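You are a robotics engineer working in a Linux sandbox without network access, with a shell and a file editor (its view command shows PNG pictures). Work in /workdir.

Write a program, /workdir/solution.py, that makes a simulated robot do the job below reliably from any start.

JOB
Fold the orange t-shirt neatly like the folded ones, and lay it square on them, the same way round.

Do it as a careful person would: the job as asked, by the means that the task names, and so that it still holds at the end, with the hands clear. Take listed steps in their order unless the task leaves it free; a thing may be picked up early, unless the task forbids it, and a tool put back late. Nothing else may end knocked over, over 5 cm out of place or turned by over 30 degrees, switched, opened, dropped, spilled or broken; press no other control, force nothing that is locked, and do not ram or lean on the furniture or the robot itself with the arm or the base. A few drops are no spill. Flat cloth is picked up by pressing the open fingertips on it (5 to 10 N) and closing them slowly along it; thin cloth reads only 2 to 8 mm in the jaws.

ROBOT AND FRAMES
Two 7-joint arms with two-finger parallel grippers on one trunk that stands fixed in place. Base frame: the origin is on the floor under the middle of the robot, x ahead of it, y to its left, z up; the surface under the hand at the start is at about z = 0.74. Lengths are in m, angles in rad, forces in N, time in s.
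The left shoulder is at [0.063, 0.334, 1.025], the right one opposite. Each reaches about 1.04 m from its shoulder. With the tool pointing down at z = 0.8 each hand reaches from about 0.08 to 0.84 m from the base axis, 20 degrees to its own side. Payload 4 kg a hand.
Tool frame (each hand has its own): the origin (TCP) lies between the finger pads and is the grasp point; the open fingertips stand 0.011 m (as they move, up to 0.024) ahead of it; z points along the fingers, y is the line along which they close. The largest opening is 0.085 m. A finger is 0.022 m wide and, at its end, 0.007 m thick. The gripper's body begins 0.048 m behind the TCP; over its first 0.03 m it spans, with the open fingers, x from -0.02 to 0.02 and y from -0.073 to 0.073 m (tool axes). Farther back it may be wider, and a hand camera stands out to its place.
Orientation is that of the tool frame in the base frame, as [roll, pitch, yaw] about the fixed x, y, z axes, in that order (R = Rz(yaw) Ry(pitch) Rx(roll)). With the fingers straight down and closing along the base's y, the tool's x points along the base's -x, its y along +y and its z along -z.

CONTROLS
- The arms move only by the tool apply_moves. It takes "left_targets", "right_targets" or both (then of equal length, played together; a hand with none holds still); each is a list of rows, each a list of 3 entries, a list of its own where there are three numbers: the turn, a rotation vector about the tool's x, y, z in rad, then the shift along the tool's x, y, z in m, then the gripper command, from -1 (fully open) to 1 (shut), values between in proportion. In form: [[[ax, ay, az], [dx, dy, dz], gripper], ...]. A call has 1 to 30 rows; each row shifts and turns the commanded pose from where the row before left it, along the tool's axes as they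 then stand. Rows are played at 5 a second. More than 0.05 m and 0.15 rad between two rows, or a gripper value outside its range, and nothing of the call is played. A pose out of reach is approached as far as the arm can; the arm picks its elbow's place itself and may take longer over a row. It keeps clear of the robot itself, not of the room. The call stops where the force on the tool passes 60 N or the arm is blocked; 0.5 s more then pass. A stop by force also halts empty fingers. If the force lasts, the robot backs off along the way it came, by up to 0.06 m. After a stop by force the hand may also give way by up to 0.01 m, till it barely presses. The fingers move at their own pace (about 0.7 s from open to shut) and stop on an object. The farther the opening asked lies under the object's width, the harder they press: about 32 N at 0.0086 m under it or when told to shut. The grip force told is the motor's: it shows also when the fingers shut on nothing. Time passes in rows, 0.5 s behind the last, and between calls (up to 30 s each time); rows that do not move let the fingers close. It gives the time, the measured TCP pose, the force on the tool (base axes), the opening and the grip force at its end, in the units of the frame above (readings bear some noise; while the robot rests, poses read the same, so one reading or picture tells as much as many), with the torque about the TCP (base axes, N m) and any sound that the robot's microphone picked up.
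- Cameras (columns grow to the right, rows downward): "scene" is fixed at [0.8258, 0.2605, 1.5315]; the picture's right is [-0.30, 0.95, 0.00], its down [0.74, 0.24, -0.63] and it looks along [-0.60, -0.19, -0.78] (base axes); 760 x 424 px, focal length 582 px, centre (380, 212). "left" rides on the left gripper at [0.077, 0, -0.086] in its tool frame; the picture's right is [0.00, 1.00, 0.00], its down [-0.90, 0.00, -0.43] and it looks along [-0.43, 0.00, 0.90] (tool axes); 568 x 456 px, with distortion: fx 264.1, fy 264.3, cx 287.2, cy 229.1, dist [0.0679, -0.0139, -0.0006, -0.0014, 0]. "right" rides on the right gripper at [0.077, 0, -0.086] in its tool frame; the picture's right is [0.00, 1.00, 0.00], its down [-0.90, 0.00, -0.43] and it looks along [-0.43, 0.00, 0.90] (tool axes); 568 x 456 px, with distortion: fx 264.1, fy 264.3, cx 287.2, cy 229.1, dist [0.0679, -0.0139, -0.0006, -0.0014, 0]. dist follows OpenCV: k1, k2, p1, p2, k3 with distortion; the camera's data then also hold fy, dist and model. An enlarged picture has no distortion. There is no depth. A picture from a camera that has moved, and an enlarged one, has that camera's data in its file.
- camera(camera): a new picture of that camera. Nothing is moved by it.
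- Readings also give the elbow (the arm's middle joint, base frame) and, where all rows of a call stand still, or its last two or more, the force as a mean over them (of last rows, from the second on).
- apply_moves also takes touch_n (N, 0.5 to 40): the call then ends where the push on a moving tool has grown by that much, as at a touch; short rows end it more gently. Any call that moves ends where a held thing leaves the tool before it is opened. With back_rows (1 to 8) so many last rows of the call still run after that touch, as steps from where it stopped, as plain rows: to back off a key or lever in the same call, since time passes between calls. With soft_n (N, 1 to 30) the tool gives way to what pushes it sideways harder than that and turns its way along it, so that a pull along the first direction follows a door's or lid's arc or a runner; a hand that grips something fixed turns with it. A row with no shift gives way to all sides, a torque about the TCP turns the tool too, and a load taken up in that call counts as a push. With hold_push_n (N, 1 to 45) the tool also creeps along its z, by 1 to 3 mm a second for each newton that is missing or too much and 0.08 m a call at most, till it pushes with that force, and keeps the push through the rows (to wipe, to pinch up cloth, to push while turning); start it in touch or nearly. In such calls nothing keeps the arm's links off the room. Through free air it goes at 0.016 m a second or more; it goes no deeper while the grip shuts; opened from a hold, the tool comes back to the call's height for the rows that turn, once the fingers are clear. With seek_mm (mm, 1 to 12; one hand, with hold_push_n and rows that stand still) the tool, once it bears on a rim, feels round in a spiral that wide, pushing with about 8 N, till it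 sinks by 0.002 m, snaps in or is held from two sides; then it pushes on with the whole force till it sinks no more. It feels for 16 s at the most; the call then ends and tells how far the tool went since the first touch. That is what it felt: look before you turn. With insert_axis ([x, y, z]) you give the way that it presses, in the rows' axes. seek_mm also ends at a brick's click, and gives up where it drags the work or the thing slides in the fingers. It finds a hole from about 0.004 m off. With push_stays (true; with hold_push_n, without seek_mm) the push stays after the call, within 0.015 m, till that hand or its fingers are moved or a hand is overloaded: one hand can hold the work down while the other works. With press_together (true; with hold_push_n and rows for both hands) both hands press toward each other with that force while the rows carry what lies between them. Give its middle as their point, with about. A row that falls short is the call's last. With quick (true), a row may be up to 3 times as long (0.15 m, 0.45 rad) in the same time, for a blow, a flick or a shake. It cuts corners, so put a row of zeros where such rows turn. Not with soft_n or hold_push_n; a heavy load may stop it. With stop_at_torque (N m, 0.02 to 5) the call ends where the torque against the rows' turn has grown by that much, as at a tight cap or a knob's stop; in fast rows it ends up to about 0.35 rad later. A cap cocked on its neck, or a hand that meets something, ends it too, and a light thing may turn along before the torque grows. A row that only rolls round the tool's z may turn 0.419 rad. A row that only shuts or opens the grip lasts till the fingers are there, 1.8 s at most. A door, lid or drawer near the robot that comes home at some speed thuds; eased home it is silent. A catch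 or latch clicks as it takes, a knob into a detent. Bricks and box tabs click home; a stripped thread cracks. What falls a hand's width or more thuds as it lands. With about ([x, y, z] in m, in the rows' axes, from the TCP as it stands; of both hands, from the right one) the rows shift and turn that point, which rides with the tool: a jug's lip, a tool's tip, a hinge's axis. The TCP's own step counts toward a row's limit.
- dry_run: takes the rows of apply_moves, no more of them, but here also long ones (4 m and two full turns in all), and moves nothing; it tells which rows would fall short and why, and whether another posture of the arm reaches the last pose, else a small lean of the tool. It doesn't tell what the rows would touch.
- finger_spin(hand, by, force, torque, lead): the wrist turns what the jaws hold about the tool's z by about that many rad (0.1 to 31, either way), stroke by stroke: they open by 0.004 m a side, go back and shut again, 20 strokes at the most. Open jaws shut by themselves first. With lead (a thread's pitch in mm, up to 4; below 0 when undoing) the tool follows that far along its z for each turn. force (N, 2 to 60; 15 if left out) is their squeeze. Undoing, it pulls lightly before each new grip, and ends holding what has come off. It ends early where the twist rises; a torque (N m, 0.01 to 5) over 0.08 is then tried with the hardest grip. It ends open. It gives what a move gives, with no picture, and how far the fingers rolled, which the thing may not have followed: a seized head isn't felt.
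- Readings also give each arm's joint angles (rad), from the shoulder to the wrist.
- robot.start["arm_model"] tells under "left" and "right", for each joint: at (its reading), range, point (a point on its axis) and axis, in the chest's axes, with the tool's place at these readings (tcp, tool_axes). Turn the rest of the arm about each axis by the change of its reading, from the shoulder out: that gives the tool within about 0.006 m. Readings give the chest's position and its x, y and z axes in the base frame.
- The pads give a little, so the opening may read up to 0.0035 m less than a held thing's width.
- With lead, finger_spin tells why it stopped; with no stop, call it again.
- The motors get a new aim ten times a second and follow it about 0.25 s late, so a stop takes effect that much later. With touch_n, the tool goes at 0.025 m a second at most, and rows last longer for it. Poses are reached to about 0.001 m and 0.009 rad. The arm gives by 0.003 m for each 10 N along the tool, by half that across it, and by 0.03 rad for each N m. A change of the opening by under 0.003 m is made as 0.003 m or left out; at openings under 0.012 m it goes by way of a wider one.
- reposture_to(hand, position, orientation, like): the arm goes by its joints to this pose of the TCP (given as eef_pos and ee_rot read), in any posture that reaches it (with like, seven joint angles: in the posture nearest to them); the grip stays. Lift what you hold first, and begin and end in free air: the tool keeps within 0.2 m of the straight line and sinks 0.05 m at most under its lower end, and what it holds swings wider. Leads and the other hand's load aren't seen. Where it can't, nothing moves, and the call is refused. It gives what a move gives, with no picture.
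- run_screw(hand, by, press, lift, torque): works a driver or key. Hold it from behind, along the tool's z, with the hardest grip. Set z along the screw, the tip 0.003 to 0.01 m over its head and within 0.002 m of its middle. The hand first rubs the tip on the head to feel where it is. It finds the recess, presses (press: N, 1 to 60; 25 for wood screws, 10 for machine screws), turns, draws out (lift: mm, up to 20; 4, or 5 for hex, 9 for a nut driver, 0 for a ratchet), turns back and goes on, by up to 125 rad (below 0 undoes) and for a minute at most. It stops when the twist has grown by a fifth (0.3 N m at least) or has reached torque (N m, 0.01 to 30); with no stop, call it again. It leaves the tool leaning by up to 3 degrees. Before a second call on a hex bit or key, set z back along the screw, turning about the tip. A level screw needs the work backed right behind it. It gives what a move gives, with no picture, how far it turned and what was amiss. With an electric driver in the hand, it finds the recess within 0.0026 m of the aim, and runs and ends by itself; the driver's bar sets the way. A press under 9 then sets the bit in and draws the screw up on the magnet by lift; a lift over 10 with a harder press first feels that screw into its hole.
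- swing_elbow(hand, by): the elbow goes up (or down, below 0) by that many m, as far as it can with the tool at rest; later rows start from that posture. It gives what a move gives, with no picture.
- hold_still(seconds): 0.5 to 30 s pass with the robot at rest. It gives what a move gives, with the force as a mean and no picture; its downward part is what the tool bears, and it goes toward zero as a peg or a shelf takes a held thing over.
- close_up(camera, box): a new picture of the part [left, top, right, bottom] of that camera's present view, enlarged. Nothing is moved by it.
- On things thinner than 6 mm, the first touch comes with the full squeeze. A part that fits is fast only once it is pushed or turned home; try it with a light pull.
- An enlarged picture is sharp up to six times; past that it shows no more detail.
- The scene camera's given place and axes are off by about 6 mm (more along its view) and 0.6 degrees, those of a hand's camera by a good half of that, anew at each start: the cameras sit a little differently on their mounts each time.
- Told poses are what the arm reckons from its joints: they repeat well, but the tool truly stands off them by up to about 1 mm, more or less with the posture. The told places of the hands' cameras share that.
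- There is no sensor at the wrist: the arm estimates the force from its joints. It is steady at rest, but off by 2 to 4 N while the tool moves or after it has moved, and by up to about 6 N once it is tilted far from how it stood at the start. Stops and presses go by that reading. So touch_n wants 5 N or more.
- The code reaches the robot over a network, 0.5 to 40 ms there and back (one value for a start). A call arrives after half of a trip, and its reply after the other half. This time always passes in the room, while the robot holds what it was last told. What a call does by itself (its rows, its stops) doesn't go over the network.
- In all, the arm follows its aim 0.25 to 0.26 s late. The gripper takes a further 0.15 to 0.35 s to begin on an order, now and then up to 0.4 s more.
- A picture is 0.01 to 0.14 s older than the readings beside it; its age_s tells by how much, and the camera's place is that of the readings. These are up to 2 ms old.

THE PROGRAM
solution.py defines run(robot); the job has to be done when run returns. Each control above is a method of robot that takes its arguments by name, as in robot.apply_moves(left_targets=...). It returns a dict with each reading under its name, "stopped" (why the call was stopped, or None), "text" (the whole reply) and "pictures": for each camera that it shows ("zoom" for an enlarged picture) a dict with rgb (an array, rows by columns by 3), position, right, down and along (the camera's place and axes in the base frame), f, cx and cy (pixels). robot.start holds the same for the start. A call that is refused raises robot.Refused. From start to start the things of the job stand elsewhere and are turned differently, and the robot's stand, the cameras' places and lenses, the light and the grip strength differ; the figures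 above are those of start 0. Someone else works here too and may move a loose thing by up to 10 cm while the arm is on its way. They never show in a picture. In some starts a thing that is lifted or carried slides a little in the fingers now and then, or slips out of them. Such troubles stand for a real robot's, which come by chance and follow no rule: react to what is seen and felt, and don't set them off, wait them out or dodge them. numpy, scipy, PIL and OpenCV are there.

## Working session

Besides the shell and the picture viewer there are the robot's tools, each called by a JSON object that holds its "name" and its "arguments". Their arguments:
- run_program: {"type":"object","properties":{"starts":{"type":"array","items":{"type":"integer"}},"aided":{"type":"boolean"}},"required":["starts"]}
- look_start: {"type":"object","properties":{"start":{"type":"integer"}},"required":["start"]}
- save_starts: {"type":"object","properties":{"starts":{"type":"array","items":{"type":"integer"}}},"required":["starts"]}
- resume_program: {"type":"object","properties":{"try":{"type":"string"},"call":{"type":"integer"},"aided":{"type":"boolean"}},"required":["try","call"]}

Start 0 reads:
time: 0.0
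left_eef_pos: [0.48, 0.3982, 1.0255]
left_ee_rot: [-3.141, 0.0, 3.142]
left_ft_force: [0.0, 0.0, 0.0]
left_wrist_torque: [0.0, 0.0, 0.0]
left_gripper_width: 0.0852
left_finger_force: 0.1
left_joint angles: [0.628, 0.483, 1.218, 1.592, -0.461, 1.391, -2.505]
left_elbow: [0.228, 0.22, 1.394]
right_eef_pos: [0.5313, -0.113, 1.0152]
right_ee_rot: [-3.141, 0.0, -3.142]
right_ft_force: [0.0, 0.0, 0.0]
right_wrist_torque: [0.0, 0.0, 0.0]
right_gripper_width: 0.0852
right_finger_force: 0.0
right_joint angles: [0.124, 0.59, -0.562, 1.236, 0.305, 1.4, 2.482]
right_elbow: [0.2901, -0.308, 1.3758]
chest position: [-0.0, 0.0001, 1.0247]
chest axes: [[1.0, 0.0, 0.0], [0.0, 1.0, 0.0], [0.0, 0.0, 1.0]]
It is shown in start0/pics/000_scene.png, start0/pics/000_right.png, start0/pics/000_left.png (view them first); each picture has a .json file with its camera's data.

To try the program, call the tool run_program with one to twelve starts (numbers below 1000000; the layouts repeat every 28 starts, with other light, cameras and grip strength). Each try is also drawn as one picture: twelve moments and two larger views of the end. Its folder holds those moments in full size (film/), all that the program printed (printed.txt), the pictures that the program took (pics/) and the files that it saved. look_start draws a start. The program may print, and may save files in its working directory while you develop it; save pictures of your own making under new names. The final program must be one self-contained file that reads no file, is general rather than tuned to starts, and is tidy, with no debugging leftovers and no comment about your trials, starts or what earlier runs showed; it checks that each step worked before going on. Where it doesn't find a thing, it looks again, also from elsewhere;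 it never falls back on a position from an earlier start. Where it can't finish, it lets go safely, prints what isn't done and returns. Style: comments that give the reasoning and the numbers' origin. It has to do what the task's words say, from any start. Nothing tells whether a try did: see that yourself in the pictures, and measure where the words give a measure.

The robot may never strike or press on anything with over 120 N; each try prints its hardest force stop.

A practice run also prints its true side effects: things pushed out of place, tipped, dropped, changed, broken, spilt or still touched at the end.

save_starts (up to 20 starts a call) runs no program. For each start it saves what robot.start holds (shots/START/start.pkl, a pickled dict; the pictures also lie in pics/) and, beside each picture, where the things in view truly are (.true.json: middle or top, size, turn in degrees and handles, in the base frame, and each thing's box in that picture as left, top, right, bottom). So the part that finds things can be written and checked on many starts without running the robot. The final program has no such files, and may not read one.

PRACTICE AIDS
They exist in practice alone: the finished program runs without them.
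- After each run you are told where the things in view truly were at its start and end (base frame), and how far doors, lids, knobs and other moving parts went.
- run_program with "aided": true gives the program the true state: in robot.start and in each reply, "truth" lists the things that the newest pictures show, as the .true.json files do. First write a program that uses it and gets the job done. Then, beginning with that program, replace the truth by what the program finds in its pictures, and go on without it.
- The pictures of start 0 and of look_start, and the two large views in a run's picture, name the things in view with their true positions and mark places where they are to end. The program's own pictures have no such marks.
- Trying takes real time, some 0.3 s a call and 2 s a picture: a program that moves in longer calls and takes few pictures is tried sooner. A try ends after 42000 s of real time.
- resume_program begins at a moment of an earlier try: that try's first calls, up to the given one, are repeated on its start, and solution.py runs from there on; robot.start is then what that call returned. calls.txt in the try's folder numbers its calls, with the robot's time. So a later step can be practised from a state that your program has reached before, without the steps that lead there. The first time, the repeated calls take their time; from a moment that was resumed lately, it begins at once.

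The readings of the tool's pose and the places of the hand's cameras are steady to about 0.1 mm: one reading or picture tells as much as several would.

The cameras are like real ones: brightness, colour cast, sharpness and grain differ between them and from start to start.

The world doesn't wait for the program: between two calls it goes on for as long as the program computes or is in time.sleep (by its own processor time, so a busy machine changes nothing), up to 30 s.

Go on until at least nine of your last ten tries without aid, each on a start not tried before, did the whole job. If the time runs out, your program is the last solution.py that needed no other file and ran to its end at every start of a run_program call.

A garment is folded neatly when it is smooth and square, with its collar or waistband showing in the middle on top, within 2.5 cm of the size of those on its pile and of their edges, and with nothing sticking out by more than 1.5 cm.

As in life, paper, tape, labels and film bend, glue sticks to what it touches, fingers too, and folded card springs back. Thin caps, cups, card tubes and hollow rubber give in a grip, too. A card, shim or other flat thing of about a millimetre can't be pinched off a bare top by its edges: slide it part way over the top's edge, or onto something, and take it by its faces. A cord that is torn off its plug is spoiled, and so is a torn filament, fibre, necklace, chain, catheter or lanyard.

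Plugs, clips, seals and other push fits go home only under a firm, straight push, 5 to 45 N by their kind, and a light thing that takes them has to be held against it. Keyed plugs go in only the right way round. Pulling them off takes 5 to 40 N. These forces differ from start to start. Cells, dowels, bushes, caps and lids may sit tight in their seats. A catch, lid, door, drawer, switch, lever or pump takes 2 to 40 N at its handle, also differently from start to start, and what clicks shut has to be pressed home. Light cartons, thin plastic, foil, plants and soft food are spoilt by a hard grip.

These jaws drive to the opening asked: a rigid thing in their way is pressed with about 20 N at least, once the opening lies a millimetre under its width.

```bash
cd /workdir; ls -laR . | head -50; for f in start0/pics/*.json; do echo $f; cat $f; echo; done; nproc; python3 -V
```

```text
.:
total 16
drwxr-xr-x  4 agent agent 4096 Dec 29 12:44 .
drwxr-xr-x 22 root  root  4096 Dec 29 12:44 ..
drwxr-xr-x  2 agent agent 4096 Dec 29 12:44 pics
drwxr-xr-x  3 agent agent 4096 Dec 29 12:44 start0

./pics:
total 8
drwxr-xr-x 2 agent agent 4096 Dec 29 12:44 .
drwxr-xr-x 4 agent agent 4096 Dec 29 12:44 ..

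./start0:
total 12
drwxr-xr-x 3 agent agent 4096 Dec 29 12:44 .
drwxr-xr-x 4 agent agent 4096 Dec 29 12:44 ..
drwxr-xr-x 2 agent agent 4096 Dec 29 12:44 pics

./start0/pics:
total 1140
drwxr-xr-x 2 agent agent   4096 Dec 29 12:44 .
drwxr-xr-x 3 agent agent   4096 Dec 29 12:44 ..
-rw-r--r-- 1 agent agent    274 Jan  1  1970 000_left.json
-rw-r--r-- 1 agent agent 363534 Jan  1  1970 000_left.png
-rw-r--r-- 1 agent agent    275 Jan  1  1970 000_right.json
-rw-r--r-- 1 agent agent 358848 Jan  1  1970 000_right.png
-rw-r--r-- 1 agent agent    198 Jan  1  1970 000_scene.json
-rw-r--r-- 1 agent agent 418262 Jan  1  1970 000_scene.png
start0/pics/000_left.json
{"position": [0.4027, 0.3973, 1.1124], "right": [0.0014, 1.0, 0.0001], "down": [0.903, -0.0013, 0.4298], "along": [0.4298, -0.0005, -0.903], "f": 264.1, "cx": 287.2, "cy": 229.1, "fy": 264.3, "dist": [0.0679, -0.0139, -0.0006, -0.0014, 0], "model": "radial", "age_s": 0.077}
start0/pics/000_right.json
{"position": [0.4543, -0.1132, 1.1014], "right": [0.0007, 1.0, 0.0008], "down": [0.9026, -0.001, 0.4304], "along": [0.4304, 0.0004, -0.9026], "f": 264.1, "cx": 287.2, "cy": 229.1, "fy": 264.3, "dist": [0.0679, -0.0139, -0.0006, -0.0014, 0], "model": "radial", "age_s": 0.104}
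start0/pics/000_scene.json
{"position": [0.8258, 0.2605, 1.5315], "right": [-0.3032, 0.9529, 0.0], "down": [0.7421, 0.2361, -0.6273], "along": [-0.5978, -0.1902, -0.7788], "f": 582.5, "cx": 380.0, "cy": 212.0, "age_s": 0.108}
2
Python 3.13.15
```

View /workdir/start0/pics/000_scene.png

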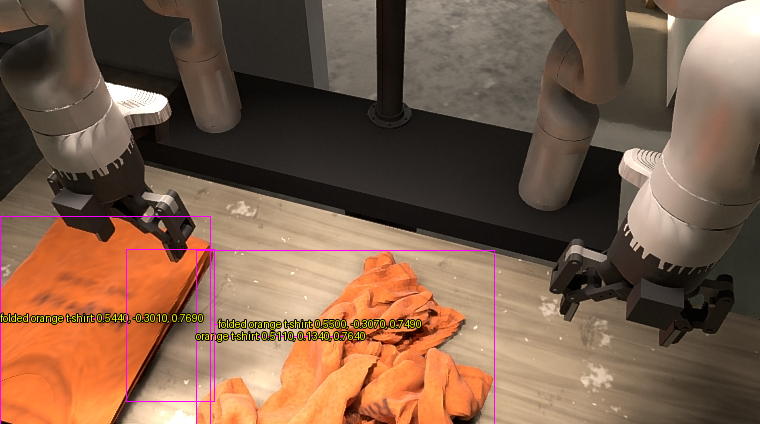

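View /workdir/start0/pics/000_right.png

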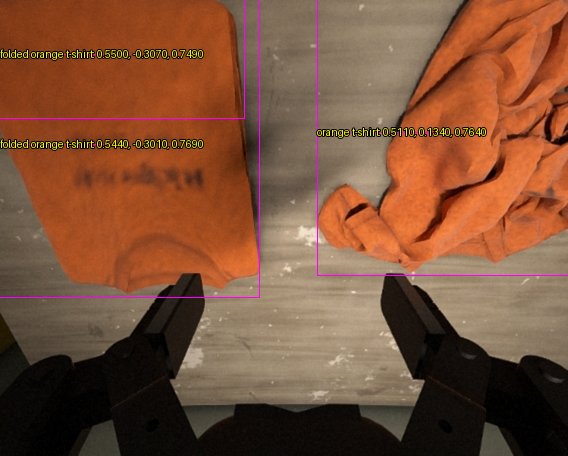

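View /workdir/start0/pics/000_left.png

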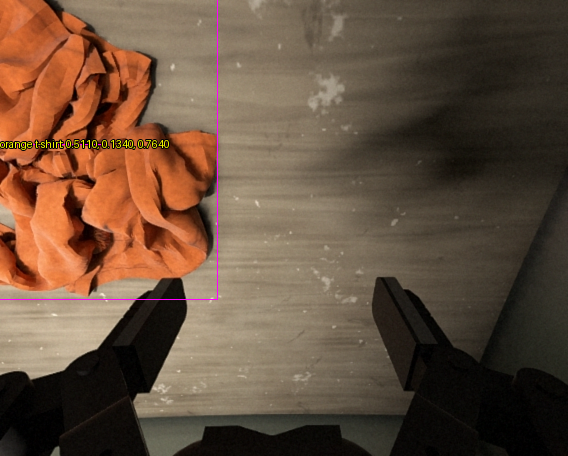

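{"name": "save_starts", "arguments": {"starts": [0,1,2,3,4,5,6,7,8,9,10,11,12,13,14,15,16,17,18,19]}}

```text
shots/0: start.pkl, pics/000_scene.true.json, pics/000_right.true.json, pics/000_left.true.json
shots/1: start.pkl, pics/000_scene.true.json, pics/000_right.true.json, pics/000_left.true.json
shots/2: start.pkl, pics/000_scene.true.json, pics/000_right.true.json, pics/000_left.true.json
shots/3: start.pkl, pics/000_scene.true.json, pics/000_right.true.json, pics/000_left.true.json
shots/4: start.pkl, pics/000_scene.true.json, pics/000_right.true.json, pics/000_left.true.json
shots/5: start.pkl, pics/000_scene.true.json, pics/000_right.true.json, pics/000_left.true.json
shots/6: start.pkl, pics/000_scene.true.json, pics/000_right.true.json, pics/000_left.true.json
shots/7: start.pkl, pics/000_scene.true.json, pics/000_right.true.json, pics/000_left.true.json
shots/8: start.pkl, pics/000_scene.true.json, pics/000_right.true.json, pics/000_left.true.json
shots/9: start.pkl, pics/000_scene.true.json, pics/000_right.true.json, pics/000_left.true.json
shots/10: start.pkl, pics/000_scene.true.json, pics/000_right.true.json, pics/000_left.true.json
shots/11: start.pkl, pics/000_scene.true.json, pics/000_right.true.json, pics/000_left.true.json
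shots/12: start.pkl, pics/000_scene.true.json, pics/000_right.true.json, pics/000_left.true.json
shots/13: start.pkl, pics/000_scene.true.json, pics/000_right.true.json, pics/000_left.true.json
shots/14: start.pkl, pics/000_scene.true.json, pics/000_right.true.json, pics/000_left.true.json
shots/15: start.pkl, pics/000_scene.true.json, pics/000_right.true.json, pics/000_left.true.json
shots/16: start.pkl, pics/000_scene.true.json, pics/000_right.true.json, pics/000_left.true.json
shots/17: start.pkl, pics/000_scene.true.json, pics/000_right.true.json, pics/000_left.true.json
shots/18: start.pkl, pics/000_scene.true.json, pics/000_right.true.json, pics/000_left.true.json
shots/19: start.pkl, pics/000_scene.true.json, pics/000_right.true.json, pics/000_left.true.json
```

{"name": "look_start", "arguments": {"start": 1}}

```text
time: 0.0
left_eef_pos: [0.4657, 0.2803, 1.0431]
left_ee_rot: [-3.14, 0.002, 3.141]
left_ft_force: [0.0, 0.0, 0.0]
left_wrist_torque: [0.0, 0.0, 0.0]
left_gripper_width: 0.0851
left_finger_force: 0.0
left_joint angles: [-0.642, 0.476, -1.166, 1.552, 0.442, 1.405, 2.585]
left_elbow: [0.2051, 0.45, 1.4011]
right_eef_pos: [0.4466, -0.1103, 1.0744]
right_ee_rot: [-3.142, 0.0, 3.141]
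right_ft_force: [0.0, 0.0, 0.0]
right_wrist_torque: [0.0, 0.0, 0.0]
right_gripper_width: 0.0851
right_finger_force: 0.0
right_joint angles: [0.222, 0.356, -0.433, 1.367, 0.147, 1.452, 2.494]
right_elbow: [0.2021, -0.304, 1.4199]
chest position: [-0.0, 0.0001, 1.0249]
chest axes: [[1.0, -0.0002, 0.0], [0.0002, 1.0, 0.0], [0.0, 0.0, 1.0]]
pictures: runs/002_start1/pics/000_scene.png, runs/002_start1/pics/000_right.png, runs/002_start1/pics/000_left.png
```

{"name": "save_starts", "arguments": {"starts": [20,21,22,23,24,25,26,27,28,29,30,56]}}

```text
shots/20: start.pkl, pics/000_scene.true.json, pics/000_right.true.json, pics/000_left.true.json
shots/21: start.pkl, pics/000_scene.true.json, pics/000_right.true.json, pics/000_left.true.json
shots/22: start.pkl, pics/000_scene.true.json, pics/000_right.true.json, pics/000_left.true.json
shots/23: start.pkl, pics/000_scene.true.json, pics/000_right.true.json, pics/000_left.true.json
shots/24: start.pkl, pics/000_scene.true.json, pics/000_right.true.json, pics/000_left.true.json
shots/25: start.pkl, pics/000_scene.true.json, pics/000_right.true.json, pics/000_left.true.json
shots/26: start.pkl, pics/000_scene.true.json, pics/000_right.true.json, pics/000_left.true.json
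shots/27: start.pkl, pics/000_scene.true.json, pics/000_right.true.json, pics/000_left.true.json
shots/28: start.pkl, pics/000_scene.true.json, pics/000_right.true.json, pics/000_left.true.json
shots/29: start.pkl, pics/000_scene.true.json, pics/000_right.true.json, pics/000_left.true.json
shots/30: start.pkl, pics/000_scene.true.json, pics/000_right.true.json, pics/000_left.true.json
shots/56: start.pkl, pics/000_scene.true.json, pics/000_right.true.json, pics/000_left.true.json
```

```bash
cd /workdir; ls shots/0 shots/0/pics; cat shots/0/pics/000_scene.true.json; echo; python3 -c "
import pickle,pprint
d=pickle.load(open('shots/0/start.pkl','rb'))
for k,v in d.items():
    if k=='pictures':
        for c,p in v.items(): print(c,{a:(b if a!='rgb' else b.shape) for a,b in p.items()})
    else: print(k); pprint.pprint(v)
"; pip list 2>/dev/null; free -g; which gcc g++ cc clang
```

```text
shots/0:
pics
start.pkl

shots/0/pics:
000_left.json
000_left.png
000_left.true.json
000_right.json
000_right.png
000_right.true.json
000_scene.json
000_scene.png
000_scene.true.json
{"time_s": 0.0, "things": [{"name": "orange t-shirt", "centre": [0.511, 0.134, 0.764], "corners": [[0.683, 0.21, 0.743], [0.442, 0.31, 0.742], [0.287, 0.091, 0.746], [0.616, -0.07, 0.743]], "top_z": 0.823, "own_corners": [[0.356, 0.224, 0.742], [0.297, 0.131, 0.755], [0.569, -0.054, 0.741], [0.439, 0.22, 0.775]], "lies_open": 0.27, "neck": [0.665, 0.137, 0.742], "box": [196, 250, 494, 424]}, {"name": "folded orange t-shirt", "centre": [0.544, -0.301, 0.769], "size": [0.286, 0.372, 0.02], "yaw": -88.0, "tilt": 0, "foot_top_z": [0.76, 0.779], "box": [0, 216, 210, 424]}, {"name": "folded orange t-shirt", "centre": [0.55, -0.307, 0.749], "size": [0.286, 0.372, 0.02], "yaw": -91.0, "tilt": 0, "foot_top_z": [0.736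, 0.762], "box": [126, 249, 214, 401]}]}
stopped
None
text
('time: 0.0\n'
 'left_eef_pos: [0.48, 0.3982, 1.0255]\n'
 'left_ee_rot: [-3.141, 0.0, 3.142]\n'
 'left_ft_force: [0.0, 0.0, 0.0]\n'
 'left_wrist_torque: [0.0, 0.0, 0.0]\n'
 'left_gripper_width: 0.0852\n'
 'left_finger_force: 0.1\n'
 'left_joint angles: [0.628, 0.483, 1.218, 1.592, -0.461, 1.391, -2.505]\n'
 'left_elbow: [0.228, 0.22, 1.394]\n'
 'right_eef_pos: [0.5313, -0.113, 1.0152]\n'
 'right_ee_rot: [-3.141, 0.0, -3.142]\n'
 'right_ft_force: [0.0, 0.0, 0.0]\n'
 'right_wrist_torque: [0.0, 0.0, 0.0]\n'
 'right_gripper_width: 0.0852\n'
 'right_finger_force: 0.0\n'
 'right_joint angles: [0.124, 0.59, -0.562, 1.236, 0.305, 1.4, 2.482]\n'
 'right_elbow: [0.2901, -0.308, 1.3758]\n'
 'chest position: [-0.0, 0.0001, 1.0247]\n'
 'chest axes: [[1.0, 0.0, 0.0], [0.0, 1.0, 0.0], [0.0, 0.0, 1.0]]')
time
0.0
left_eef_pos
[0.48, 0.3982, 1.0255]
left_ee_rot
[-3.141, 0.0, 3.142]
left_ft_force
[0.0, 0.0, 0.0]
left_wrist_torque
[0.0, 0.0, 0.0]
left_gripper_width
0.0852
left_finger_force
0.1
left_joint angles
[0.628, 0.483, 1.218, 1.592, -0.461, 1.391, -2.505]
left_elbow
[0.228, 0.22, 1.394]
right_eef_pos
[0.5313, -0.113, 1.0152]
right_ee_rot
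[-3.141, 0.0, -3.142]
right_ft_force
[0.0, 0.0, 0.0]
right_wrist_torque
[0.0, 0.0, 0.0]
right_gripper_width
0.0852
right_finger_force
0.0
right_joint angles
[0.124, 0.59, -0.562, 1.236, 0.305, 1.4, 2.482]
right_elbow
[0.2901, -0.308, 1.3758]
chest position
[-0.0, 0.0001, 1.0247]
chest axes
[[1.0, 0.0, 0.0], [0.0, 1.0, 0.0], [0.0, 0.0, 1.0]]
scene {'position': array([0.8258, 0.2605, 1.5315]), 'right': array([-0.3032,  0.9529,  0.    ]), 'down': array([ 0.7421,  0.2361, -0.6273]), 'along': array([-0.5978, -0.1902, -0.7788]), 'f': 582.5, 'cx': 380.0, 'cy': 212.0, 'age_s': 0.108, 'rgb': (424, 760, 3)}
right {'position': array([ 0.4543, -0.1132,  1.1014]), 'right': array([7.e-04, 1.e+00, 8.e-04]), 'down': array([ 0.9026, -0.001 ,  0.4304]), 'along': array([ 4.304e-01,  4.000e-04, -9.026e-01]), 'f': 264.1, 'cx': 287.2, 'cy': 229.1, 'fy': 264.3, 'dist': array([ 0.0679, -0.0139, -0.0006, -0.0014,  0.    ]), 'model': 'radial', 'age_s': 0.104, 'rgb': (456, 568, 3)}
left {'position': array([0.4027, 0.3973, 1.1124]), 'right': array([1.4e-03, 1.0e+00, 1.0e-04]), 'down': array([ 0.903 , -0.0013,  0.4298]), 'along': array([ 4.298e-01, -5.000e-04, -9.030e-01]), 'f': 264.1, 'cx': 287.2, 'cy': 229.1, 'fy': 264.3, 'dist': array([ 0.0679, -0.0139, -0.0006, -0.0014,  0.    ]), 'model': 'radial', 'age_s': 0.077, 'rgb': (456, 568, 3)}
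arm_model
{'left': {'at': [0.62867,
                 0.48381,
                 1.21789,
                 1.59261,
                 -0.46007,
                 1.39015,
                 -2.50402],
          'axis': [[0.0, 0.0, -1.0],
                   [0.5881, 0.8088, 0.0],
                   [0.3762, -0.2735, 0.8852],
                   [-0.4686, 0.768, 0.4365],
                   [0.7909, 0.5849, -0.18],
                   [-0.5946, 0.804, -0.0003],
                   [-0.0001, -0.0005, -1.0]],
          'point': [[0.06, 0.33, -0.1284],
                    [0.0632, 0.3343, 0.0],
                    [0.1461, 0.282, 0.1862],
                    [0.2282, 0.2195, 0.3697],
                    [0.396, 0.3365, 0.3294],
                    [0.4799, 0.3983, 0.3103],
                    [0.48, 0.3981, 0.1429]],
          'range': [[-3.05433, 3.05433],
                    [-2.19911, 2.19911],
                    [-3.05433, 3.05433],
                    [0.03491, 2.53073],
                    [-3.05433, 3.05433],
                    [-2.04204, 2.04204],
                    [-3.05433, 3.05433]],
          'slides': [False, False, False, False, False, False, False],
          'tcp': [0.48, 0.3981, 0.0008],
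          'tool_axes': [[-1.0, 0.0008, 0.0001],
                        [0.0008, 1.0, -0.0005],
                        [-0.0001, -0.0005, -1.0]]},
 'right': {'at': [0.12322,
                  0.58957,
                  -0.56252,
                  1.23552,
                  0.30596,
                  1.39888,
                  2.48168],
           'axis': [[0.0, 0.0, 1.0],
                    [-0.1228, 0.9924, 0.0],
                    [-0.5518, -0.0683, -0.8312],
                    [-0.5439, 0.785, 0.2965],
                    [-0.7786, -0.6039, 0.1706],
                    [-0.6129, 0.7902, -0.0002],
                    [-0.0004, -0.0001, 1.0]],
           'point': [[0.06, -0.33, -0.1284],
                     [0.0607, -0.3353, 0.0],
                     [0.1775, -0.3273, 0.1749],
                     [0.2901, -0.3079, 0.3516],
                     [0.449, -0.1771, 0.318],
                     [0.5313, -0.1129, 0.2999],
                     [0.5313, -0.1128, 0.1324]],
           'range': [[-3.05433, 3.05433],
                     [-2.19911, 2.19911],
                     [-3.05433, 3.05433],
                     [0.03491, 2.53073],
                     [-3.05433, 3.05433],
                     [-2.04204, 2.04204],
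                     [-3.05433, 3.05433]],
           'slides': [False, False, False, False, False, False, False],
           'tcp': [0.5314, -0.1128, -0.0096],
           'tool_axes': [[-1.0, 0.0002, -0.0004],
                         [0.0002, 1.0, 0.0001],
                         [0.0004, 0.0001, -1.0]]}}
               total        used        free      shared  buff/cache   available
Mem:               3           0           3           0           0           3
Swap:              0           0           0which: no gcc in (/usr/local/sbin:/usr/local/bin:/usr/sbin:/usr/bin:/sbin:/bin)
which: no g++ in (/usr/local/sbin:/usr/local/bin:/usr/sbin:/usr/bin:/sbin:/bin)
which: no cc in (/usr/local/sbin:/usr/local/bin:/usr/sbin:/usr/bin:/sbin:/bin)
which: no clang in (/usr/local/sbin:/usr/local/bin:/usr/sbin:/usr/bin:/sbin:/bin)
```

```bash
cd /workdir; python3 -c "
import numpy, scipy, cv2, PIL
print(numpy.__version__, scipy.__version__, cv2.__version__, PIL.__version__)
import pkgutil
print([m.name for m in pkgutil.iter_modules() if 'site-packages' in str(m.module_finder)])
"
python3 - <<'E'
import json,glob,pickle
for s in list(range(31))+[56]:
    th={}
    for c in ['scene','left','right']:
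        for t in json.load(open(f'shots/{s}/pics/000_{c}.true.json'))['things']:
            th[(t['name'],tuple(t['centre']))]=t
    d=pickle.load(open(f'shots/{s}/start.pkl','rb'))
    print(s, d['pictures']['scene']['position'], d['pictures']['scene']['along'],d['pictures']['scene']['f'], d['chest position'])
    for t in th.values():
        print('    ',t['name'],t['centre'],t.get('size'),t.get('yaw'),t.get('lies_open'),t.get('top_z'),t.get('foot_top_z'))
E
```

```text
2.3.5 1.16.1 4.12.0 12.3.0
['OpenGL', 'PIL', 'absl', 'etils', 'fsspec', 'glfw', 'importlib_resources', 'mujoco', 'numpy', 'scipy', 'typing_extensions', 'zipp']
0 [0.8258 0.2605 1.5315] [-0.5978 -0.1902 -0.7788] 582.5 [-0.0, 0.0001, 1.0247]
     orange t-shirt [0.511, 0.134, 0.764] None None 0.27 0.823 None
     folded orange t-shirt [0.544, -0.301, 0.769] [0.286, 0.372, 0.02] -88.0 None None [0.76, 0.779]
     folded orange t-shirt [0.55, -0.307, 0.749] [0.286, 0.372, 0.02] -91.0 None None [0.736, 0.762]
1 [0.6479 0.6174 1.2846] [-0.3681 -0.7861 -0.4966] 582.5 [-0.0, 0.0001, 1.0249]
     orange t-shirt [0.484, 0.097, 0.764] None None 0.27 0.823 None
     folded orange t-shirt [0.534, -0.328, 0.769] [0.286, 0.372, 0.02] -98.0 None None [0.76, 0.779]
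     folded orange t-shirt [0.538, -0.339, 0.749] [0.286, 0.372, 0.02] -100.0 None None [0.736, 0.762]
2 [ 0.9334 -0.0858  1.3889] [-0.6995  0.2449 -0.6714] 582.5 [0.0, 0.0002, 1.0248]
     orange t-shirt [0.569, 0.114, 0.764] None None 0.27 0.823 None
     folded orange t-shirt [0.58, -0.353, 0.769] [0.286, 0.372, 0.02] -73.0 None None [0.76, 0.779]
     folded orange t-shirt [0.584, -0.359, 0.749] [0.286, 0.372, 0.02] -76.0 None None [0.736, 0.762]
3 [ 0.8486 -0.0703  1.4157] [-0.6578  0.2044 -0.7249] 582.5 [-0.0, -0.0001, 1.0246]
     orange t-shirt [0.537, 0.101, 0.764] None None 0.27 0.823 None
     folded orange t-shirt [0.581, -0.318, 0.769] [0.286, 0.372, 0.02] -87.0 None None [0.76, 0.779]
     folded orange t-shirt [0.586, -0.323, 0.749] [0.286, 0.372, 0.02] -89.0 None None [0.736, 0.762]
4 [0.8846 0.1993 1.3932] [-0.7401 -0.1709 -0.6504] 582.5 [-0.0001, -0.0, 1.0246]
     orange t-shirt [0.478, 0.056, 0.764] None None 0.27 0.823 None
     folded orange t-shirt [0.488, -0.363, 0.769] [0.286, 0.372, 0.02] -76.0 None None [0.76, 0.779]
5 [0.8543 0.3874 1.3026] [-0.6443 -0.5067 -0.5728] 582.5 [-0.0, -0.0, 1.0248]
     orange t-shirt [0.523, 0.101, 0.764] None None 0.27 0.823 None
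     folded orange t-shirt [0.515, -0.341, 0.769] [0.286, 0.372, 0.02] -88.0 None None [0.76, 0.779]
     folded orange t-shirt [0.52, -0.347, 0.749] [0.286, 0.372, 0.02] -90.0 None None [0.736, 0.762]
6 [ 0.9449 -0.1682  1.3278] [-0.7217  0.4081 -0.5591] 582.5 [0.0001, 0.0001, 1.0248]
     orange t-shirt [0.519, 0.134, 0.764] None None 0.27 0.824 None
     folded orange t-shirt [0.578, -0.305, 0.769] [0.286, 0.372, 0.02] -73.0 None None [0.76, 0.779]
     folded orange t-shirt [0.582, -0.311, 0.749] [0.286, 0.372, 0.02] -76.0 None None [0.736, 0.762]
7 [ 0.9678 -0.1361  1.3455] [-0.7486  0.2462 -0.6156] 582.5 [0.0001, 0.0002, 1.025]
     orange t-shirt [0.573, 0.064, 0.764] None None 0.27 0.823 None
     folded orange t-shirt [0.539, -0.369, 0.769] [0.286, 0.372, 0.02] -87.0 None None [0.76, 0.779]
     folded orange t-shirt [0.544, -0.374, 0.749] [0.286, 0.372, 0.02] -89.0 None None [0.736, 0.762]
8 [0.8452 0.3076 1.4359] [-0.6319 -0.236  -0.7382] 570.3 [0.0, -0.0002, 1.0249]
     orange t-shirt [0.559, 0.165, 0.764] None None 0.27 0.823 None
     folded orange t-shirt [0.524, -0.279, 0.769] [0.286, 0.372, 0.02] -92.0 None None [0.76, 0.779]
     folded orange t-shirt [0.529, -0.29, 0.749] [0.286, 0.372, 0.02] -95.0 None None [0.736, 0.762]
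9 [ 0.1201 -0.3737  1.4048] [ 0.4747  0.6534 -0.5896] 582.5 [-0.0001, 0.0002, 1.0247]
     orange t-shirt [0.509, 0.091, 0.764] None None 0.27 0.823 None
     folded orange t-shirt [0.489, -0.334, 0.769] [0.286, 0.372, 0.02] -78.0 None None [0.76, 0.779]
     folded orange t-shirt [0.494, -0.334, 0.749] [0.286, 0.372, 0.02] -81.0 None None [0.736, 0.762]
10 [ 0.7722 -0.2762  1.435 ] [-0.5512  0.3954 -0.7348] 582.5 [0.0, -0.0001, 1.0249]
     orange t-shirt [0.55, 0.036, 0.764] None None 0.27 0.823 None
     folded orange t-shirt [0.571, -0.409, 0.769] [0.286, 0.372, 0.02] -99.0 None None [0.76, 0.779]
     folded orange t-shirt [0.574, -0.419, 0.749] [0.286, 0.372, 0.02] -101.0 None None [0.736, 0.762]
11 [ 0.6558 -0.3373  1.3404] [-0.274   0.8357 -0.4759] 582.5 [0.0, 0.0002, 1.0248]
     orange t-shirt [0.61, 0.335, 0.764] None None 0.27 0.823 None
     folded orange t-shirt [0.615, -0.103, 0.769] [0.286, 0.372, 0.02] -99.0 None None [0.76, 0.779]
     folded orange t-shirt [0.618, -0.113, 0.749] [0.286, 0.372, 0.02] -101.0 None None [0.736, 0.762]
12 [ 0.8667 -0.2659  1.3509] [-0.7026  0.3921 -0.5938] 582.5 [-0.0001, 0.0, 1.025]
     orange t-shirt [0.484, 0.038, 0.764] None None 0.27 0.823 None
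     folded orange t-shirt [0.505, -0.408, 0.769] [0.286, 0.372, 0.02] -102.0 None None [0.76, 0.779]
     folded orange t-shirt [0.506, -0.414, 0.749] [0.286, 0.372, 0.02] -105.0 None None [0.736, 0.762]
13 [0.7577 0.3821 1.4451] [-0.4259 -0.4943 -0.7578] 582.5 [-0.0, 0.0001, 1.0248]
     orange t-shirt [0.569, 0.112, 0.764] None None 0.27 0.823 None
     folded orange t-shirt [0.618, -0.347, 0.769] [0.286, 0.372, 0.02] -98.0 None None [0.76, 0.779]
     folded orange t-shirt [0.621, -0.358, 0.749] [0.286, 0.372, 0.02] -101.0 None None [0.736, 0.762]
14 [ 0.8978 -0.1532  1.3711] [-0.7593  0.1015 -0.6428] 582.5 [0.0002, 0.0, 1.0249]
     orange t-shirt [0.508, -0.006, 0.764] None None 0.27 0.823 None
     folded orange t-shirt [0.53, -0.454, 0.769] [0.286, 0.372, 0.02] -69.0 None None [0.76, 0.779]
     folded orange t-shirt [0.534, -0.464, 0.749] [0.286, 0.372, 0.02] -72.0 None None [0.736, 0.762]
15 [0.8518 0.0021 1.5064] [-0.6025  0.3961 -0.6928] 582.5 [-0.0001, -0.0002, 1.0248]
     orange t-shirt [0.57, 0.497, 0.764] None None 0.27 0.824 None
     folded orange t-shirt [0.604, 0.052, 0.769] [0.286, 0.372, 0.02] -80.0 None None [0.76, 0.779]
     folded orange t-shirt [0.609, 0.053, 0.749] [0.286, 0.372, 0.02] -83.0 None None [0.736, 0.762]
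16 [0.7939 0.2441 1.4439] [-0.5406 -0.4295 -0.7234] 582.5 [0.0001, -0.0, 1.0249]
     orange t-shirt [0.521, -0.011, 0.764] None None 0.27 0.824 None
     folded orange t-shirt [0.531, -0.421, 0.769] [0.286, 0.372, 0.02] -84.0 None None [0.76, 0.779]
     folded orange t-shirt [0.536, -0.423, 0.749] [0.286, 0.372, 0.02] -87.0 None None [0.736, 0.762]
17 [0.8714 0.2983 1.3339] [-0.7255 -0.3388 -0.5991] 582.5 [0.0, -0.0001, 1.0248]
     orange t-shirt [0.497, 0.082, 0.764] None None 0.27 0.823 None
     folded orange t-shirt [0.469, -0.346, 0.769] [0.286, 0.372, 0.02] -80.0 None None [0.76, 0.779]
     folded orange t-shirt [0.474, -0.346, 0.749] [0.286, 0.372, 0.02] -82.0 None None [0.736, 0.762]
18 [ 0.7764 -0.2526  1.5277] [-0.5393  0.2473 -0.805 ] 582.5 [0.0002, 0.0001, 1.0249]
     orange t-shirt [0.544, 0.0, 0.764] None None 0.27 0.824 None
     folded orange t-shirt [0.564, -0.453, 0.769] [0.286, 0.372, 0.02] -83.0 None None [0.76, 0.779]
     folded orange t-shirt [0.569, -0.453, 0.749] [0.286, 0.372, 0.02] -85.0 None None [0.736, 0.762]
19 [0.1356 0.799  1.4776] [ 0.4026 -0.6022 -0.6894] 582.5 [-0.0002, -0.0, 1.0248]
     orange t-shirt [0.466, 0.391, 0.764] None None 0.27 0.823 None
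     folded orange t-shirt [0.524, -0.039, 0.769] [0.286, 0.372, 0.02] -91.0 None None [0.76, 0.779]
     folded orange t-shirt [0.53, -0.049, 0.749] [0.286, 0.372, 0.02] -94.0 None None [0.736, 0.762]
20 [0.0984 0.2656 1.5024] [ 0.5132 -0.4295 -0.7431] 582.5 [-0.0, -0.0, 1.0246]
     orange t-shirt [0.472, -0.022, 0.764] None None 0.27 0.823 None
     folded orange t-shirt [0.497, -0.461, 0.769] [0.286, 0.372, 0.02] -91.0 None None [0.76, 0.779]
     folded orange t-shirt [0.503, -0.472, 0.749] [0.286, 0.372, 0.02] -94.0 None None [0.736, 0.762]
21 [0.846  0.1335 1.3803] [-0.6598 -0.3404 -0.6699] 582.5 [0.0, 0.0001, 1.0247]
     orange t-shirt [0.49, -0.027, 0.764] None None 0.27 0.823 None
     folded orange t-shirt [0.507, -0.449, 0.769] [0.286, 0.372, 0.02] -103.0 None None [0.76, 0.779]
     folded orange t-shirt [0.509, -0.454, 0.749] [0.286, 0.372, 0.02] -105.0 None None [0.736, 0.762]
22 [0.8311 0.3033 1.3656] [-0.6315 -0.4857 -0.6044] 582.5 [-0.0, 0.0002, 1.0249]
     orange t-shirt [0.476, 0.006, 0.764] None None 0.27 0.823 None
     folded orange t-shirt [0.5, -0.43, 0.769] [0.286, 0.372, 0.02] -85.0 None None [0.76, 0.779]
     folded orange t-shirt [0.505, -0.433, 0.749] [0.286, 0.372, 0.02] -87.0 None None [0.736, 0.762]
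23 [0.8742 0.1007 1.3895] [-0.7248 -0.1017 -0.6814] 577.1 [0.0001, 0.0001, 1.0249]
     orange t-shirt [0.508, 0.094, 0.764] None None 0.27 0.823 None
     folded orange t-shirt [0.5, -0.356, 0.769] [0.286, 0.372, 0.02] -98.0 None None [0.76, 0.779]
     folded orange t-shirt [0.504, -0.368, 0.749] [0.286, 0.372, 0.02] -100.0 None None [0.736, 0.762]
24 [0.7723 0.1186 1.5125] [-0.567   0.0941 -0.8183] 582.5 [-0.0001, 0.0, 1.0249]
     orange t-shirt [0.496, 0.158, 0.764] None None 0.27 0.823 None
     folded orange t-shirt [0.501, -0.309, 0.769] [0.286, 0.372, 0.02] -92.0 None None [0.76, 0.779]
     folded orange t-shirt [0.506, -0.321, 0.749] [0.286, 0.372, 0.02] -95.0 None None [0.736, 0.762]
25 [ 0.9667 -0.1523  1.3084] [-0.7562  0.3599 -0.5465] 582.5 [0.0001, 0.0, 1.0246]
     orange t-shirt [0.568, 0.157, 0.764] None None 0.27 0.823 None
     folded orange t-shirt [0.56, -0.287, 0.769] [0.286, 0.372, 0.02] -92.0 None None [0.76, 0.779]
     folded orange t-shirt [0.566, -0.298, 0.749] [0.286, 0.372, 0.02] -94.0 None None [0.736, 0.762]
26 [0.8919 0.1399 1.4427] [-0.6482 -0.2173 -0.7298] 582.5 [0.0, 0.0, 1.0248]
     orange t-shirt [0.592, -0.063, 0.764] None None 0.27 0.823 None
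     folded orange t-shirt [0.567, -0.469, 0.769] [0.286, 0.372, 0.02] -91.0 None None [0.76, 0.779]
27 [0.9261 0.2455 1.4113] [-0.7365 -0.0929 -0.67  ] 582.5 [-0.0001, 0.0, 1.0249]
     orange t-shirt [0.514, 0.156, 0.764] None None 0.27 0.823 None
     folded orange t-shirt [0.505, -0.284, 0.769] [0.286, 0.372, 0.02] -81.0 None None [0.76, 0.779]
     folded orange t-shirt [0.51, -0.282, 0.749] [0.286, 0.372, 0.02] -84.0 None None [0.736, 0.762]
28 [0.7239 0.5233 1.3746] [-0.5143 -0.5762 -0.6352] 582.5 [-0.0001, -0.0, 1.0245]
     orange t-shirt [0.511, 0.134, 0.764] None None 0.27 0.823 None
     folded orange t-shirt [0.544, -0.301, 0.769] [0.286, 0.372, 0.02] -88.0 None None [0.76, 0.779]
29 [0.803  0.1441 1.459 ] [-0.6169 -0.2042 -0.7601] 582.5 [-0.0, -0.0, 1.0248]
     orange t-shirt [0.484, 0.097, 0.764] None None 0.27 0.823 None
     folded orange t-shirt [0.534, -0.328, 0.769] [0.286, 0.372, 0.02] -98.0 None None [0.76, 0.779]
     folded orange t-shirt [0.538, -0.339, 0.749] [0.286, 0.372, 0.02] -100.0 None None [0.736, 0.762]
30 [ 0.9406 -0.2474  1.3178] [-0.7021  0.4524 -0.5499] 582.5 [-0.0001, -0.0001, 1.025]
     orange t-shirt [0.569, 0.113, 0.764] None None 0.27 0.823 None
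     folded orange t-shirt [0.58, -0.353, 0.769] [0.286, 0.372, 0.02] -73.0 None None [0.76, 0.779]
     folded orange t-shirt [0.584, -0.359, 0.749] [0.286, 0.372, 0.02] -76.0 None None [0.736, 0.762]
56 [0.8489 0.4479 1.3915] [-0.682  -0.3698 -0.6309] 582.5 [-0.0, -0.0001, 1.0248]
     orange t-shirt [0.511, 0.134, 0.764] None None 0.27 0.823 None
     folded orange t-shirt [0.544, -0.301, 0.769] [0.286, 0.372, 0.02] -88.0 None None [0.76, 0.779]
```

```bash
cd /workdir; mkdir -p v; python3 - <<'E'
import cv2,numpy as np
for k in range(4):
    rows=[]
    for s in range(k*7,k*7+7):
        ims=[cv2.imread(f'shots/{s}/pics/000_{c}.png') for c in ['scene','right','left']]
        ims=[cv2.resize(i,(int(i.shape[1]*260/i.shape[0]),260),interpolation=cv2.INTER_AREA) for i in ims]
        r=np.hstack(ims); cv2.putText(r,str(s),(5,25),0,0.9,(0,255,0),2); rows.append(r)
    w=max(r.shape[1] for r in rows)
    rows=[np.pad(r,((0,0),(0,w-r.shape[1]),(0,0))) for r in rows]
    cv2.imwrite(f'v/starts{k}.jpg',np.vstack(rows))
E
```

```text
(no output)
```

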